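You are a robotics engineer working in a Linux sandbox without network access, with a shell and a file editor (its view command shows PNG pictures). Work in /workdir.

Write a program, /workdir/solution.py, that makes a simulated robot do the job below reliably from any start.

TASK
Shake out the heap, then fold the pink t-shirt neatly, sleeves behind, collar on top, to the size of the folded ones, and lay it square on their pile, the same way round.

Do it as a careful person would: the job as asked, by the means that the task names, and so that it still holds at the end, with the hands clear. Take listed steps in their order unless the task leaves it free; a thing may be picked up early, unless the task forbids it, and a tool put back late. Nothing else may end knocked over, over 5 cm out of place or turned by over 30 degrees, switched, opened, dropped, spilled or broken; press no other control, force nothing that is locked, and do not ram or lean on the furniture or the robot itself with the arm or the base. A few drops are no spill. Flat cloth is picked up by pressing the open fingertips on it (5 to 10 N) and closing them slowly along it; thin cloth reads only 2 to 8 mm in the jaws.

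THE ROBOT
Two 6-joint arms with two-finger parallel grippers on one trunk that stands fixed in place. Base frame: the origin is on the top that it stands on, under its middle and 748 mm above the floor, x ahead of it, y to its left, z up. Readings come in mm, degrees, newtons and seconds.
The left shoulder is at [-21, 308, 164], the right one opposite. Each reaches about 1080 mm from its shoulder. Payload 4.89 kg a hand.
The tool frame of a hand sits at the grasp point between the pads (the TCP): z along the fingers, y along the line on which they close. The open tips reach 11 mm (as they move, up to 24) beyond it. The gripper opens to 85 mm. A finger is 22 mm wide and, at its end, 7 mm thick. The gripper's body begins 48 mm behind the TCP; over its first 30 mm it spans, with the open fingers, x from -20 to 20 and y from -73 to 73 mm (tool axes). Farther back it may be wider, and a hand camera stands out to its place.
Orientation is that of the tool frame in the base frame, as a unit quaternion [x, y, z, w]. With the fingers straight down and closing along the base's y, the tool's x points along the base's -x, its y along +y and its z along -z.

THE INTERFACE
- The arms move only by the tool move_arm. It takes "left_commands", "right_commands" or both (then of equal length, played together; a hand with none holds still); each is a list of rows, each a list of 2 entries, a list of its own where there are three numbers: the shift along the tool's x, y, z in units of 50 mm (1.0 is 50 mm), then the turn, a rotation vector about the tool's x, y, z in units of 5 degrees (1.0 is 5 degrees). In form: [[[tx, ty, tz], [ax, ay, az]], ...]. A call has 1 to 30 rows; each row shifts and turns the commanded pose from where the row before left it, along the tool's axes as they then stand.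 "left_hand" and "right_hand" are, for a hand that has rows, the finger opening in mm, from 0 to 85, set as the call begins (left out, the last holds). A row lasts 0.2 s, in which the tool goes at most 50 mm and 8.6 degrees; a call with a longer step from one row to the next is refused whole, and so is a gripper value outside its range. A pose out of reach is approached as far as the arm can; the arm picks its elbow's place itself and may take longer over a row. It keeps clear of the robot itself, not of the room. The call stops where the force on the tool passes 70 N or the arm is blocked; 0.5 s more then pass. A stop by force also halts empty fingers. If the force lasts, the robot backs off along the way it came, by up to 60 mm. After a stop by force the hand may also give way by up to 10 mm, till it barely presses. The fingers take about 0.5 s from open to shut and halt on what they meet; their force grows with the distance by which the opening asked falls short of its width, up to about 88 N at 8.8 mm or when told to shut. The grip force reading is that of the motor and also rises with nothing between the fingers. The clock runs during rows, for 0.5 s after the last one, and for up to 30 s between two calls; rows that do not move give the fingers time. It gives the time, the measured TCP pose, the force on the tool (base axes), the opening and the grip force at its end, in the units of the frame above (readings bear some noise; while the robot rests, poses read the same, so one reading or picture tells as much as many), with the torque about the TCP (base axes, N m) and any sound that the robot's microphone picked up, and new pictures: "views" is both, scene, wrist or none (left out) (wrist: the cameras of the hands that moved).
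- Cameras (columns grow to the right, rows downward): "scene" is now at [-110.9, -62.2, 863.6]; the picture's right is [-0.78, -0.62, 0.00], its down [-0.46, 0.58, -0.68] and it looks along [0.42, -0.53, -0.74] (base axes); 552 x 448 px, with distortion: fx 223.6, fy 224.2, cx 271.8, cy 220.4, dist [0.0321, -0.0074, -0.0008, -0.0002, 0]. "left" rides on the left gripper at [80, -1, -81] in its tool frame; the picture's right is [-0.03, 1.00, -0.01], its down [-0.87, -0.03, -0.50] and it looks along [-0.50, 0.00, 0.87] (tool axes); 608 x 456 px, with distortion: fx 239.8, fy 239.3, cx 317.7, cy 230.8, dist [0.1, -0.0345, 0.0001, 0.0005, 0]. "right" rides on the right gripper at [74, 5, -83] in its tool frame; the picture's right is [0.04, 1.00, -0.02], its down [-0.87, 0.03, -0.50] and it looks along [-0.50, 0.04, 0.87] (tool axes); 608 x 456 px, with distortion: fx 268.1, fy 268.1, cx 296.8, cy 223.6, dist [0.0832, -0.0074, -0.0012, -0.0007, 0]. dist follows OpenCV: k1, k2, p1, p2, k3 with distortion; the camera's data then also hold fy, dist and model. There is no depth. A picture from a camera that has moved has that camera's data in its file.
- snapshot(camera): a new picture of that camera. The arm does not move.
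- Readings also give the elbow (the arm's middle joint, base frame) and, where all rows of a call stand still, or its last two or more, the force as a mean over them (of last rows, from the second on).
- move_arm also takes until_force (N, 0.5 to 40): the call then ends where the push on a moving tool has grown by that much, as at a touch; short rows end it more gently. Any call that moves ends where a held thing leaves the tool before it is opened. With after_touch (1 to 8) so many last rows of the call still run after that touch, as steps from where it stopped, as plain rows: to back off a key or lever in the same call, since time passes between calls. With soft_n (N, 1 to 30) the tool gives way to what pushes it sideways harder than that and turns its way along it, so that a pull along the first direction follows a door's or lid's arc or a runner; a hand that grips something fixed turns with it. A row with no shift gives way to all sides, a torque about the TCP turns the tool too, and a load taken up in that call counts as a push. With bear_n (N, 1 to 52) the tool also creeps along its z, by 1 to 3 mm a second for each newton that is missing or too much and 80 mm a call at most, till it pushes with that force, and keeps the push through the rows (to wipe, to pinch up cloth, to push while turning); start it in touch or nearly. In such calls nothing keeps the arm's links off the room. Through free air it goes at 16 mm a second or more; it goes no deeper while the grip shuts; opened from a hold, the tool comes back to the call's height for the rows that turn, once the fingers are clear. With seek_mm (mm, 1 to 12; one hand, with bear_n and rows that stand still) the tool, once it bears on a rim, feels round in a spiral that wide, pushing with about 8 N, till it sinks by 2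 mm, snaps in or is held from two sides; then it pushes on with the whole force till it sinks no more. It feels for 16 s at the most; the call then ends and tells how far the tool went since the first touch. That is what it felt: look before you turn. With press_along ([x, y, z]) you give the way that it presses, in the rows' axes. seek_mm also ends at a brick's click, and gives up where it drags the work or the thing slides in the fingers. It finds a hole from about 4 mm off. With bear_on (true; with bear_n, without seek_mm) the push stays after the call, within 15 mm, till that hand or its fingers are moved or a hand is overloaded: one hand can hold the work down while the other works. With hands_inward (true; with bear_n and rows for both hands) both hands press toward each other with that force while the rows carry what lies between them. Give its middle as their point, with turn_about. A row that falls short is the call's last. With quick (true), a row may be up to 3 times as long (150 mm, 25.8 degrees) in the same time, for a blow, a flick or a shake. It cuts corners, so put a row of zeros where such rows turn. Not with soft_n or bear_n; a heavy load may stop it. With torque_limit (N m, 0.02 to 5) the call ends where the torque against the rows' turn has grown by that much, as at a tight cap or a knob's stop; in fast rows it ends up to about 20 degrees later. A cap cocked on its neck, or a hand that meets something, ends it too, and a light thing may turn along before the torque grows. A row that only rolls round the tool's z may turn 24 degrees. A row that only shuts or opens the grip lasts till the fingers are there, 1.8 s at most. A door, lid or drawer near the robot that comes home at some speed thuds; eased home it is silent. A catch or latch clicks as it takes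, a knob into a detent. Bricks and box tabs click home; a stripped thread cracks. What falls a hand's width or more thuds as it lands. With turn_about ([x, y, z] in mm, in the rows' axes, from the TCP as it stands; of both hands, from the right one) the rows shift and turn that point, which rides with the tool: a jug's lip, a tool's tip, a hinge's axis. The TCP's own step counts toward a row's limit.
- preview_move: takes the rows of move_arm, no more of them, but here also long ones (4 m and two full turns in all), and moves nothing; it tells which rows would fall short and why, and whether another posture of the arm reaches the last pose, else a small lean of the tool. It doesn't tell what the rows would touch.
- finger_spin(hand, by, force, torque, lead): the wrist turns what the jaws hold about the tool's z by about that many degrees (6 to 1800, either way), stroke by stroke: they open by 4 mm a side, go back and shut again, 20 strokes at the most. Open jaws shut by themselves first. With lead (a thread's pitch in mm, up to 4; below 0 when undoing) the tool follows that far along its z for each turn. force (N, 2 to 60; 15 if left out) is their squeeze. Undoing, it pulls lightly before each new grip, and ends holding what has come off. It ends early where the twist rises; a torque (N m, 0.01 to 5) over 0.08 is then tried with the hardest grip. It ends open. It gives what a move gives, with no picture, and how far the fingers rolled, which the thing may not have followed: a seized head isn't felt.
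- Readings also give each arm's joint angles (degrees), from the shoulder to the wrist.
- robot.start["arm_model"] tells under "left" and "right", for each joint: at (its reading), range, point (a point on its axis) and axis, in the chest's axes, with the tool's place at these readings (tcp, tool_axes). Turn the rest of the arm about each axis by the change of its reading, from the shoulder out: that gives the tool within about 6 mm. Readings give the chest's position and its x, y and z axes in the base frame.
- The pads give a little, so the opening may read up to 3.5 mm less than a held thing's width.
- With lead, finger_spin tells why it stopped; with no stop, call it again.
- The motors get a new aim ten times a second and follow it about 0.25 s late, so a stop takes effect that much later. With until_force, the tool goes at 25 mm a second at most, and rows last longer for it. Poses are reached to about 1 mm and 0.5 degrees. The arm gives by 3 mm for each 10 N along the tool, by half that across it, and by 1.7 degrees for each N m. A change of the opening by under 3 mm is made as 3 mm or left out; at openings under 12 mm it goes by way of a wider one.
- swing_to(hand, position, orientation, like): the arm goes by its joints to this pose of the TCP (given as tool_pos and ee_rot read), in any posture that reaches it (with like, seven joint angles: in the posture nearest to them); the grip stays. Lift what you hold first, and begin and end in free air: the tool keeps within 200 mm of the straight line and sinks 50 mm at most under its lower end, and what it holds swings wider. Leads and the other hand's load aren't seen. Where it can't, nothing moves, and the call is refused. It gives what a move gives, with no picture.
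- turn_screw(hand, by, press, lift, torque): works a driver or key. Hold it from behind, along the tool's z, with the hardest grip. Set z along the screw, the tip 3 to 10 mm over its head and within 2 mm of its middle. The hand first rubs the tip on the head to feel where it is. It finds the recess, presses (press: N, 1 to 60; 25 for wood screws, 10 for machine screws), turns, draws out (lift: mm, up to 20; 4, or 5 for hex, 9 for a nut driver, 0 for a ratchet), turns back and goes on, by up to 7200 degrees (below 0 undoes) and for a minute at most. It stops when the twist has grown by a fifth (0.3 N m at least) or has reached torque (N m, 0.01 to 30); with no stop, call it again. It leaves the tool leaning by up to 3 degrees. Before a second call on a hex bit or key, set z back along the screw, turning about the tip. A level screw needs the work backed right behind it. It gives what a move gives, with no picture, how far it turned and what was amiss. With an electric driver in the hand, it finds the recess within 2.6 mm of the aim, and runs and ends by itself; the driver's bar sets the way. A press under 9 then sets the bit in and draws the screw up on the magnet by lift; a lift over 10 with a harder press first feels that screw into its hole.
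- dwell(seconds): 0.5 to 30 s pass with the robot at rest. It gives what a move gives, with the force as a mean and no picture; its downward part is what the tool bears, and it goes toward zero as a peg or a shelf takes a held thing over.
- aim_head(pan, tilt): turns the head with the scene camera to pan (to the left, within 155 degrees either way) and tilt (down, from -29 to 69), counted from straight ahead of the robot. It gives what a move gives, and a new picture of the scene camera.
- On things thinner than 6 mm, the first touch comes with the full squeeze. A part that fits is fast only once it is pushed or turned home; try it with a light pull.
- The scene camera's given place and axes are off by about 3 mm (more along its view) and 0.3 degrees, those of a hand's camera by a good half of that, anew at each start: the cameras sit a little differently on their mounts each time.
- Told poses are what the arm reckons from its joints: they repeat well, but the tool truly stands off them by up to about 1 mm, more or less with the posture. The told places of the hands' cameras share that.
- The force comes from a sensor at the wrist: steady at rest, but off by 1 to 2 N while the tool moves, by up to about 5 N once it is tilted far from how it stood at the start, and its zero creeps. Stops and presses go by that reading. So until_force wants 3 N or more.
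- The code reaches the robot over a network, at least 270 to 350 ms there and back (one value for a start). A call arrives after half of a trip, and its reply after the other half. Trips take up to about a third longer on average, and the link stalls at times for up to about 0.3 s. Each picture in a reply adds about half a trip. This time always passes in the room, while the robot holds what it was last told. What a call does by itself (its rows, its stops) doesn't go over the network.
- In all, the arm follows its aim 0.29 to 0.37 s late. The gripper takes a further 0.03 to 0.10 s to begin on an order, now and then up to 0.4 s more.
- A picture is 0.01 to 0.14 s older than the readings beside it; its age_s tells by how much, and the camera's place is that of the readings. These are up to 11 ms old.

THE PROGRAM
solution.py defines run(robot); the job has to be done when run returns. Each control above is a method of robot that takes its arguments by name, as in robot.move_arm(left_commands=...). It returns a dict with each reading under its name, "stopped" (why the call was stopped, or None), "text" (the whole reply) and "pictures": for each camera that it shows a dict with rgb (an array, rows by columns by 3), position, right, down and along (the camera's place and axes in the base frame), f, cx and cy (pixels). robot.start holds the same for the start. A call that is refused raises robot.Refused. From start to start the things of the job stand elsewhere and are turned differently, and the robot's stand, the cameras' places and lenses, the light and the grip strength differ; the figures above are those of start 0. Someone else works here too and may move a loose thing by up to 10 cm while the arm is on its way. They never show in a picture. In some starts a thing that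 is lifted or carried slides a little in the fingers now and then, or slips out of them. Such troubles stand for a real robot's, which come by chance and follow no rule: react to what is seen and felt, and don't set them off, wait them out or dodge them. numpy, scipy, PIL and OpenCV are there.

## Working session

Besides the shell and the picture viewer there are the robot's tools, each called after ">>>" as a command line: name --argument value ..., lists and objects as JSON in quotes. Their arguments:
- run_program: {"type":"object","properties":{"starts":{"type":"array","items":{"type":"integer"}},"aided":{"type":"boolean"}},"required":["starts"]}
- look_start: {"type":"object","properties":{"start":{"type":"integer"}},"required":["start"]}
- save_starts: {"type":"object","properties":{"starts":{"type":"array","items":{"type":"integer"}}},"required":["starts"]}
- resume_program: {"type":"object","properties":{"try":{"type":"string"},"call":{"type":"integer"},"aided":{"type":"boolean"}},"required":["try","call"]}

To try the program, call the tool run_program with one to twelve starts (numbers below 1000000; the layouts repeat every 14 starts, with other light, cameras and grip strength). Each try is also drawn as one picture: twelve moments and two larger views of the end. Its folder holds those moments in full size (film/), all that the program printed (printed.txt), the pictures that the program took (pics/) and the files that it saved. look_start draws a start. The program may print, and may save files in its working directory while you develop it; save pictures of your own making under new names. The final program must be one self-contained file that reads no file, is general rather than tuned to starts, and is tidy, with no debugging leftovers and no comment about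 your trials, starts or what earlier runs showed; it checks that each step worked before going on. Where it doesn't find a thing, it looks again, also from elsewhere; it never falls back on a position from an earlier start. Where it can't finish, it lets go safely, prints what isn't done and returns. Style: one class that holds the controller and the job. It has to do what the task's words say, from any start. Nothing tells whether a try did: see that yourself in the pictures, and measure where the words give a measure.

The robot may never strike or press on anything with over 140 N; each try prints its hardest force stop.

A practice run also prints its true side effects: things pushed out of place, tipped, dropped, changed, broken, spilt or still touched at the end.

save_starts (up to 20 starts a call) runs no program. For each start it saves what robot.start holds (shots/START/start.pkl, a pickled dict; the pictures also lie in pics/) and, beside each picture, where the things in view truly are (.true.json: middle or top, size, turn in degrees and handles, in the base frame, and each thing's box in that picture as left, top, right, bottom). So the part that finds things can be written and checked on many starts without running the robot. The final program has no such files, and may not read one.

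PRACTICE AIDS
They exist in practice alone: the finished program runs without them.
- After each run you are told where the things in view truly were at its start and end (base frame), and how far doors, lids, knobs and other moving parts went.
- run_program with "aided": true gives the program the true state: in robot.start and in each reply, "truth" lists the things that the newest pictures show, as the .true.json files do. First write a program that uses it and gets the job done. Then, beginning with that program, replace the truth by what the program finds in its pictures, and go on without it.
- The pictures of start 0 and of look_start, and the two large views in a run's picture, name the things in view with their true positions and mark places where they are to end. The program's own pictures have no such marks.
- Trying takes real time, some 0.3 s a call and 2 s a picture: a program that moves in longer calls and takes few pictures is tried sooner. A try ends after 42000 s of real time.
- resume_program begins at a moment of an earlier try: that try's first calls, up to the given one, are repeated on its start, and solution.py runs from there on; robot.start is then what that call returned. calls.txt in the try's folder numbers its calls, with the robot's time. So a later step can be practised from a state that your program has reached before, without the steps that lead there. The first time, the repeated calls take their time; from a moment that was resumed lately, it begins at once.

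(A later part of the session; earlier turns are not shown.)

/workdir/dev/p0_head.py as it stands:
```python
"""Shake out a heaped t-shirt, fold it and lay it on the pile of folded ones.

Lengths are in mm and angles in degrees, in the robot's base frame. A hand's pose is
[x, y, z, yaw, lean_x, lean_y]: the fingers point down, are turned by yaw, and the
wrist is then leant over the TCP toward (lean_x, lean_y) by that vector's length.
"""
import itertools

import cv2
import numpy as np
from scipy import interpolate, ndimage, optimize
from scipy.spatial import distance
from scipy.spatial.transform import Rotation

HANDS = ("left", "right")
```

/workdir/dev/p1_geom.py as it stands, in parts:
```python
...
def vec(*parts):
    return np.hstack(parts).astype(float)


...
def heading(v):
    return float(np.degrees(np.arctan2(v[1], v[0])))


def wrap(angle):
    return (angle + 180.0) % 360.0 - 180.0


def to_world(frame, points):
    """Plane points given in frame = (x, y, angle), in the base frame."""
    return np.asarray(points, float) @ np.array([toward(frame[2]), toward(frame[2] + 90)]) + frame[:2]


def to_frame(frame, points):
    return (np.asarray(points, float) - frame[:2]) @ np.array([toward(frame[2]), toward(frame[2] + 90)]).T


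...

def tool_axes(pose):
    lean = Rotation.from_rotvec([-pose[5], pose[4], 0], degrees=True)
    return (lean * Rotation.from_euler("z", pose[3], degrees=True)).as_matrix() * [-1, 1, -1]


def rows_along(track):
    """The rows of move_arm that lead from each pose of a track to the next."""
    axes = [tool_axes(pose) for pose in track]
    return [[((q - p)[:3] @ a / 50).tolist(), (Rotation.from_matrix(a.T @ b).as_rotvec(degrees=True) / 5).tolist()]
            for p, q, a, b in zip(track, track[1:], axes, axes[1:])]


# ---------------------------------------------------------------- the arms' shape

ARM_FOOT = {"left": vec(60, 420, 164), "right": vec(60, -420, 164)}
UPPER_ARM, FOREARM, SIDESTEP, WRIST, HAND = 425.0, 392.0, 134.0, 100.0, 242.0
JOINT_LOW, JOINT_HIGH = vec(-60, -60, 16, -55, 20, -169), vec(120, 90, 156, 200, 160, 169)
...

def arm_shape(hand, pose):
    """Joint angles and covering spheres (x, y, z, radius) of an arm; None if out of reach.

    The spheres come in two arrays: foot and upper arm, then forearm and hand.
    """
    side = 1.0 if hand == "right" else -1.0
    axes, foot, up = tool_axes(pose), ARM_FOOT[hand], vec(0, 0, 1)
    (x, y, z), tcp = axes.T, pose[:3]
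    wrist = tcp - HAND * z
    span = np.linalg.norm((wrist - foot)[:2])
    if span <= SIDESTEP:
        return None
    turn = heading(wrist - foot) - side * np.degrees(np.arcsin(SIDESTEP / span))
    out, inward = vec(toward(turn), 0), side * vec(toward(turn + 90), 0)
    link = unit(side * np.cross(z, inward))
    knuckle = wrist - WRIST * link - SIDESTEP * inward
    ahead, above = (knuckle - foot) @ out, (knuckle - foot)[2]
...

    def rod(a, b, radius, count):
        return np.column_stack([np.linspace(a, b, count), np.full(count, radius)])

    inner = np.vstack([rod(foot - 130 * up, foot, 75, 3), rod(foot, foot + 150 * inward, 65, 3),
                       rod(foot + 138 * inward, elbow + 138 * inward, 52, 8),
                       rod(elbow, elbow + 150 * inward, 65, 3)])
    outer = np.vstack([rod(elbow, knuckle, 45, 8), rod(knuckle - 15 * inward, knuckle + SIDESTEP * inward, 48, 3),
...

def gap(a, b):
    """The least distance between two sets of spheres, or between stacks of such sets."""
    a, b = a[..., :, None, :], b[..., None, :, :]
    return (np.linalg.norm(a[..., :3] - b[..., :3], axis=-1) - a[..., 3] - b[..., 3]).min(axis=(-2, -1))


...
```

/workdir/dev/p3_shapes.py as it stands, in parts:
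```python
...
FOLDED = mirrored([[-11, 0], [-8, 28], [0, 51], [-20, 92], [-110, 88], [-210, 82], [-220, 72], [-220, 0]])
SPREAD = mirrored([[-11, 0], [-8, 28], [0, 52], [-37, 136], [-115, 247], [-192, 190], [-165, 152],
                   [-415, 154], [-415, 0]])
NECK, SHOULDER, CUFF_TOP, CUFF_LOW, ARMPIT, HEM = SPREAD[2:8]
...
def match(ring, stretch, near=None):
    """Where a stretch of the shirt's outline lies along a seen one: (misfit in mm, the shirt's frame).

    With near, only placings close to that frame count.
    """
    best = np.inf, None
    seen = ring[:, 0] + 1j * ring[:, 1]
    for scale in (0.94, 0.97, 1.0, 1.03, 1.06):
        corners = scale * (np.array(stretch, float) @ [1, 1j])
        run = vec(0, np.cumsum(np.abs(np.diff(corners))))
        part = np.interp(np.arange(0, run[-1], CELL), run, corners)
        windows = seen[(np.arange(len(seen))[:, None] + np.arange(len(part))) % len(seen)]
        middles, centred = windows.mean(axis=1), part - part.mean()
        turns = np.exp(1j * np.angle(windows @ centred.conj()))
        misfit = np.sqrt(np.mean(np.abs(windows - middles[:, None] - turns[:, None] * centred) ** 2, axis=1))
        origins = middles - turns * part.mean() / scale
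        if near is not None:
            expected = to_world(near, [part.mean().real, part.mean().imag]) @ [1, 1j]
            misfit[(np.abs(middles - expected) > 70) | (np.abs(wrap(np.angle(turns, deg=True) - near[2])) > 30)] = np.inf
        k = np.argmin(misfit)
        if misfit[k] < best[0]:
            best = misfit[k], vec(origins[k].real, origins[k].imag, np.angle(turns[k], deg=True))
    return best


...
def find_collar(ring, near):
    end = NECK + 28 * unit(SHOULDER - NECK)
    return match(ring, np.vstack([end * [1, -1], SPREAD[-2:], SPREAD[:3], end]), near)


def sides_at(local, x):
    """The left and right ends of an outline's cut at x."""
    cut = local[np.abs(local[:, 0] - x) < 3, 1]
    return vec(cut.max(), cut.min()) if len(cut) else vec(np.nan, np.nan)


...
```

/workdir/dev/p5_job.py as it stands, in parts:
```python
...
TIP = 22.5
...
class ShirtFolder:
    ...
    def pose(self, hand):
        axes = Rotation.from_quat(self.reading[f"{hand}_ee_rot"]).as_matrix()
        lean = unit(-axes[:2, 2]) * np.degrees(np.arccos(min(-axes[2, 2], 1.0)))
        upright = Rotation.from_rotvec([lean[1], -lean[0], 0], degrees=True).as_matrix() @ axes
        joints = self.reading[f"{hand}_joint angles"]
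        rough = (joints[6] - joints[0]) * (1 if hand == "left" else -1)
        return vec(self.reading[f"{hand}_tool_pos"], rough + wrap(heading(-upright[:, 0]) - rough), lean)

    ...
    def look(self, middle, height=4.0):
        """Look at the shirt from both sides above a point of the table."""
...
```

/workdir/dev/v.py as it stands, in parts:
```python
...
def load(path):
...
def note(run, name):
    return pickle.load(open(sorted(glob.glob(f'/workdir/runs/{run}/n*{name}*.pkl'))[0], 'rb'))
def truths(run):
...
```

View /workdir/tmp/a.png

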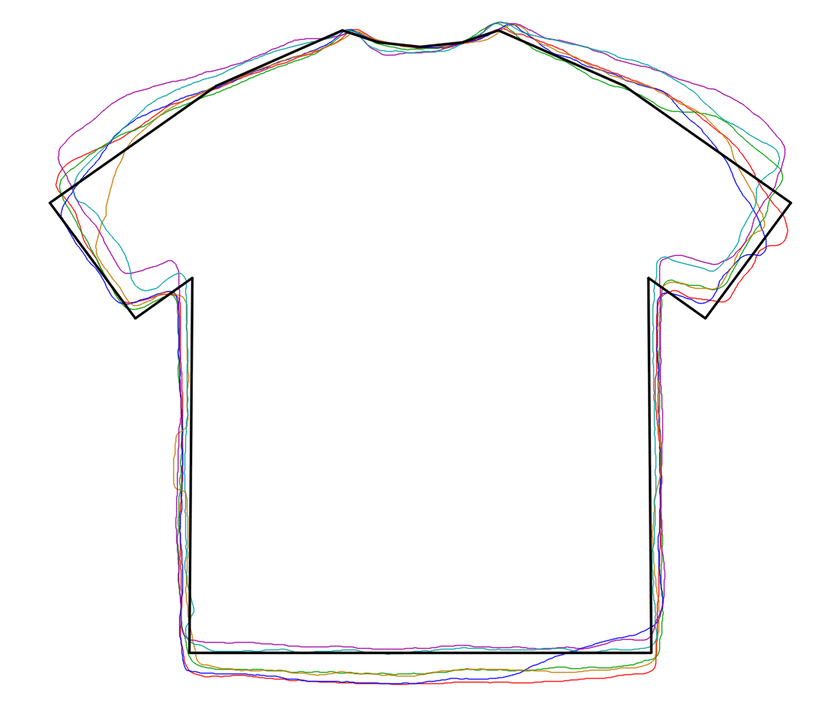

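```bash
cd /workdir/dev && cat > t2.py <<'EOF'
from v import *
import re
for s in (12,15,3,8,9,2):
    r=f'009_start{s}'; T=truths(r); L=open(f'/workdir/runs/{r}/log.txt').read().split('\n')
    def hands(n):
        i=[j for j,l in enumerate(L) if l.startswith(f'[{n} t=')][0]
        return [np.array(eval(re.search(r'(left|right) (\[.*?\]) ',x).group(2)),float) for x in L[i+1:i+3]]
    fr=note(r,'flat')['kw']['frame']
    for side,a,b,c,d in ((1,34,38,39,41),(-1,41,45,46,48)):
        r0=to_frame(fr,note(r,f'{a:03d}_look')['kw']['cloth']['outline']); r1=to_frame(fr,note(r,f'{d:03d}_look')['kw']['cloth']['outline'])
        out=[]
        for p,q in zip(hands(b),hands(c)):
            x,y0=to_frame(fr,p[:2]); tip=q[:3]+24*tool_axes(q)[:,2]; y1=to_frame(fr,tip[:2])[1]; k=(1-side)//2
            x=max(x,-385)
            out.append(f"x={x:.0f} edge={sides_at(r0,x)[k]*side:.0f} tcp={y0*side:.0f} tip={y1*side:.0f} mid={(y0+y1)*side/2:.0f} fold={sides_at(r1,x)[k]*side:.0f} other moved {(sides_at(r1,min(x,-220))-sides_at(r0,min(x,-220)))[1-k]*side:.0f}")
        print(s,side,' | '.join(out))
EOF
python3 t2.py
```

```text
12 1 x=-385 edge=157 tcp=159 tip=40 mid=99 fold=96 other moved 6 | x=-87 edge=239 tcp=226 tip=-22 mid=102 fold=98 other moved 5
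12 -1 x=-385 edge=145 tcp=145 tip=60 mid=102 fold=99 other moved 2 | x=-112 edge=228 tcp=213 tip=-11 mid=101 fold=98 other moved 2
15 1 x=-385 edge=159 tcp=162 tip=35 mid=99 fold=102 other moved 14 | x=-130 edge=229 tcp=216 tip=-2 mid=107 fold=103 other moved 13
15 -1 x=-385 edge=141 tcp=140 tip=54 mid=97 fold=93 other moved 7 | x=-144 edge=209 tcp=195 tip=-14 mid=91 fold=90 other moved 8
3 1 x=-385 edge=154 tcp=157 tip=46 mid=102 fold=98 other moved 16 | x=-121 edge=219 tcp=205 tip=-14 mid=96 fold=86 other moved 13
3 -1 x=-385 edge=138 tcp=137 tip=47 mid=92 fold=92 other moved 13 | x=-109 edge=228 tcp=213 tip=-15 mid=99 fold=104 other moved 5
8 1 x=-385 edge=162 tcp=164 tip=39 mid=101 fold=102 other moved 16 | x=-97 edge=242 tcp=229 tip=-22 mid=103 fold=99 other moved 13
8 -1 x=-385 edge=144 tcp=144 tip=49 mid=96 fold=99 other moved 12 | x=-118 edge=233 tcp=218 tip=-28 mid=95 fold=96 other moved 9
9 1 x=-385 edge=154 tcp=150 tip=42 mid=96 fold=93 other moved 13 | x=-85 edge=243 tcp=230 tip=26 mid=128 fold=123 other moved 11
9 -1 x=-385 edge=141 tcp=137 tip=112 mid=125 fold=121 other moved 10 | x=-91 edge=210 tcp=196 tip=-2 mid=97 fold=89 other moved 3
2 1 x=-371 edge=158 tcp=162 tip=60 mid=111 fold=109 other moved 14 | x=-113 edge=231 tcp=219 tip=-110 mid=55 fold=57 other moved 7
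2 -1 x=-385 edge=138 tcp=136 tip=93 mid=115 fold=146 other moved 10 | x=-99 edge=229 tcp=215 tip=170 mid=193 fold=203 other moved 6
```

```bash
cd /workdir/dev && mkdir -p old && cp p*.py old/ && python3 - <<'EOF'
s=open('p0_head.py').read()
s=s.replace('''[x, y, z, yaw, lean_x, lean_y]: the fingers point down, are turned by yaw, and the
wrist is then leant over the TCP toward (lean_x, lean_y) by that vector's length.''','''[x, y, z, yaw, lean_x, lean_y]: the shut fingertips are at x, y, z, point down and are turned
by yaw, and the wrist is then leant toward (lean_x, lean_y) by that vector's length.''')
open('p0_head.py','w').write(s)

s=open('p1_geom.py').read()
s=s.replace('''    axes = [tool_axes(pose) for pose in track]
    return [[((q - p)[:3] @ a / 50).tolist(), (Rotation.from_matrix(a.T @ b).as_rotvec(degrees=True) / 5).tolist()]
            for p, q, a, b in zip(track, track[1:], axes, axes[1:])]
''','''    tools = [tool_frame(pose) for pose in track]
    return [[((q - p) @ a / 50).tolist(), (Rotation.from_matrix(a.T @ b).as_rotvec(degrees=True) / 5).tolist()]
            for (p, a), (q, b) in zip(tools, tools[1:])]
''')
s=s.replace('''def tool_axes(pose):
    lean = Rotation.from_rotvec([-pose[5], pose[4], 0], degrees=True)
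    return (lean * Rotation.from_euler("z", pose[3], degrees=True)).as_matrix() * [-1, 1, -1]
''','''def tool_frame(pose):
    """The TCP and the tool's axes, as columns, at a hand's pose."""
    lean = Rotation.from_rotvec([-pose[5], pose[4], 0], degrees=True)
    axes = (lean * Rotation.from_euler("z", pose[3], degrees=True)).as_matrix() * [-1, 1, -1]
    return pose[:3] - TIP * axes[:, 2], axes
''')
a,b=s.index("def tool_frame"),s.index("# ---------------------------------------------------------------- the arms' shape")
tool=s[a:b]; s=s[:a]+s[b:]
s=s.replace("def arm_shape(",tool+'''def rod(a, b, radius, count):
    """A row of spheres (x, y, z, radius) from a to b."""
    return np.column_stack([np.linspace(a, b, count), np.full(count, radius)])


def arm_shape(''')
s=s.replace('''
    def rod(a, b, radius, count):
        return np.column_stack([np.linspace(a, b, count), np.full(count, radius)])

    inner''','''    inner''')
s=s.replace("covering spheres (x, y, z, radius) of","covering spheres of")
s=s.replace("WRIST, HAND = 425.0, 392.0, 134.0, 100.0, 242.0","WRIST, HAND, TIP = 425.0, 392.0, 134.0, 100.0, 242.0, 23.0")
s=s.replace('''    axes, foot, up = tool_axes(pose), ARM_FOOT[hand], vec(0, 0, 1)
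    (x, y, z), tcp = axes.T, pose[:3]
''','''    (tcp, axes), foot, up = tool_frame(pose), ARM_FOOT[hand], vec(0, 0, 1)
    x, y, z = axes.T
''')
s=s[:s.index("def gap(")]+'''def gaps(a, b):
    """The least distance of each of the sets of spheres in a from each of those in b."""
    a, b = np.asarray(a), np.asarray(b)
    p, q = a.reshape(-1, 4), b.reshape(-1, 4)
    apart = distance.cdist(p[:, :3], q[:, :3]) - p[:, 3:] - q[:, 3]
    return apart.reshape(a.shape[:2] + b.shape[:2]).min(axis=(1, 3))


def gap(a, b):
    return gaps([a], [b]).item()


def crowding(apart):
    """The cost of a distance between the two arms."""
    return 10 * np.maximum(32 - apart, 0) + 0.2 * np.maximum(80 - apart, 0)


def cheapest_leans(left, right):
    """Choose among the poses for each step of both arms' paths: (cost, left path, right path).

    A step holds the poses to choose from, their costs and the arm's spheres.
    """
    def changes(poses, others):
        return 0.5 * distance.cdist(poses[:, 4:], others[:, 4:])

    totals = []
    for k, (a, b) in enumerate(zip(left, right)):
        total = a[1][:, None] + b[1] + crowding(gaps(a[2], b[2]))
        if totals:
            halfway = (changes(a[0], left[k - 1][0])[:, :, None] + totals[-1]).min(axis=1)
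            total += (halfway[:, None] + changes(b[0], right[k - 1][0])).min(axis=2)
        totals.append(total)
    chosen = []
    for total, a, b in reversed(list(zip(totals, left, right))):
        if chosen:
            total = total + changes(a[0], chosen[0][:1]) + changes(chosen[0][1:], b[0])
        i, j = np.unravel_index(np.argmin(total), total.shape)
        chosen.insert(0, np.array([a[0][i], b[0][j]]))
    return totals[-1].min(), *np.swapaxes(chosen, 0, 1)
'''
open('p1_geom.py','w').write(s)

s=open('p3_shapes.py').read()
s=s.replace('''[-192, 190], [-165, 152],
                   [-415, 154], [-415, 0]])''','''[-192, 190], [-170, 158],
                   [-430, 159], [-430, 0]])''')
s=s.replace("(np.abs(middles - expected) > 70) | (np.abs(wrap(np.angle(turns, deg=True) - near[2])) > 30)","(np.abs(middles - expected) > 35) | (np.abs(wrap(np.angle(turns, deg=True) - near[2])) > 25)")
s=s[:s.index("def sides_at")]+'''def sides_at(local, stations):
    """The left and the right ends of an outline's cuts at these x; zero where there is no cloth."""
    cuts = [local[np.abs(local[:, 0] - x) < 3, 1] for x in stations]
    return np.array([(cut.max(), cut.min()) if len(cut) else (0, 0) for cut in cuts]).T


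def settle(ring, angle, stations, turn=True):
    """The frame at the middle of an outline's straight rear end, with x along its sides, which run at about that angle.

    The sides are taken at the stations, counted from that end; without turn the angle is kept.
    """
    frame = vec(ring.mean(axis=0), angle)
    for _ in range(2):
        x, y = to_frame(frame, ring).T
        frame[:2] = to_world(frame, [np.median(x[(np.abs(y) < 60) & (x < x.mean())]), 0])
        middles = sides_at(to_frame(frame, ring), stations).mean(axis=0)
        slope, offset = np.polyfit(stations, middles, 1) if turn else (0, np.median(middles))
        frame = vec(to_world(frame, [0, offset]), frame[2] + np.degrees(np.arctan(slope)))
    return frame


def judge_spread(ring, angle):
    """A laid-out shirt's frame at the middle of its hem, and by how many mm it fails to lie flat at its worst."""
    stations = np.arange(70, 200, 10)
    frame = settle(ring, angle, stations)
    left, right = sides_at(to_frame(frame, ring), stations)
    scale = np.clip(np.median(left - right) / (2 * HEM[1]), 0.96, 1.06)
    marks = ((NECK, 12), (SHOULDER, 10), (CUFF_TOP, 30), (CUFF_LOW, 22), (ARMPIT - [40, 0], 4), (HEM, 14))
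    flaw = max(-cv2.pointPolygonTest(ring.astype(np.float32), to_world(frame, scale * (mark - [HEM[0], 0]) * [1, side]), True) - slack
               for mark, slack in marks for side in (1, -1))
    misfit, collar = find_collar(ring, vec(to_world(frame, [-scale * HEM[0], 0]), frame[2]))
    if collar is None:
        return frame, np.inf
    return vec(frame[:2], heading(collar[:2] - frame[:2])), max(flaw, 5 * (misfit - 3.2))
'''
open('p3_shapes.py','w').write(s)
EOF
cat > t3.py <<'EOF'
from v import *
for s in (0,1,13,4,12,15,2,3,8,9,7,5):
    out=[]
    place=note(f'009_start{s}','place')['kw']['frame']
    for f in sorted(glob.glob(f'/workdir/runs/009_start{s}/n*look.pkl'))[2:4]:
        ring=pickle.load(open(f,'rb'))['kw']['cloth']['outline']
        fr,flaw=judge_spread(ring,place[2]); out.append(f'{fr} {flaw:.0f}')
    print(s,out)
EOF
python3 t3.py
```

```text
0 ['[ 455.3  175.4 -106.7] 30', '[ 448.4  185.8 -105.5] 48']
1 ['[ 471.5  170.  -109.7] 0', '[ 455.7  201.8 -105.4] 21']
13 ['[ 515.9  127.7 -116.7] 25', '[ 521.6  138.8 -117.8] 15']
4 ['[ 449.1  164.6 -107.7] 13', '[ 432.4  180.3 -103.2] 37']
12 ['[ 435.7  169.2 -105.9] 21', '[ 420.8  183.5 -102.7] 4']
15 ['[ 447.2  184.8 -105.9] 32', '[ 443.7  205.1 -103.9] 3']
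2 ['[ 486.6  171.8 -112.4] 15', '[ 473.4  181.2 -110. ] 20']
3 ['[ 526.5  101.1 -118.4] 27', '[ 536.5  113.  -119.5] 4']
8 ['[ 509.8  112.5 -104.3] 2', '[ 491.5  132.2 -101.2] -0']
9 ['[ 485.7  170.3 -114.1] 27', '[ 459.6  187.8 -103.8] 17']
7 ['[ 481.3  143.  -108.9] 46', '[ 449.8  155.1 -103.4] 51']
5 ['[ 479.4  137.4 -114.4] 9', '[ 469.3  171.2 -110. ] -3']
```

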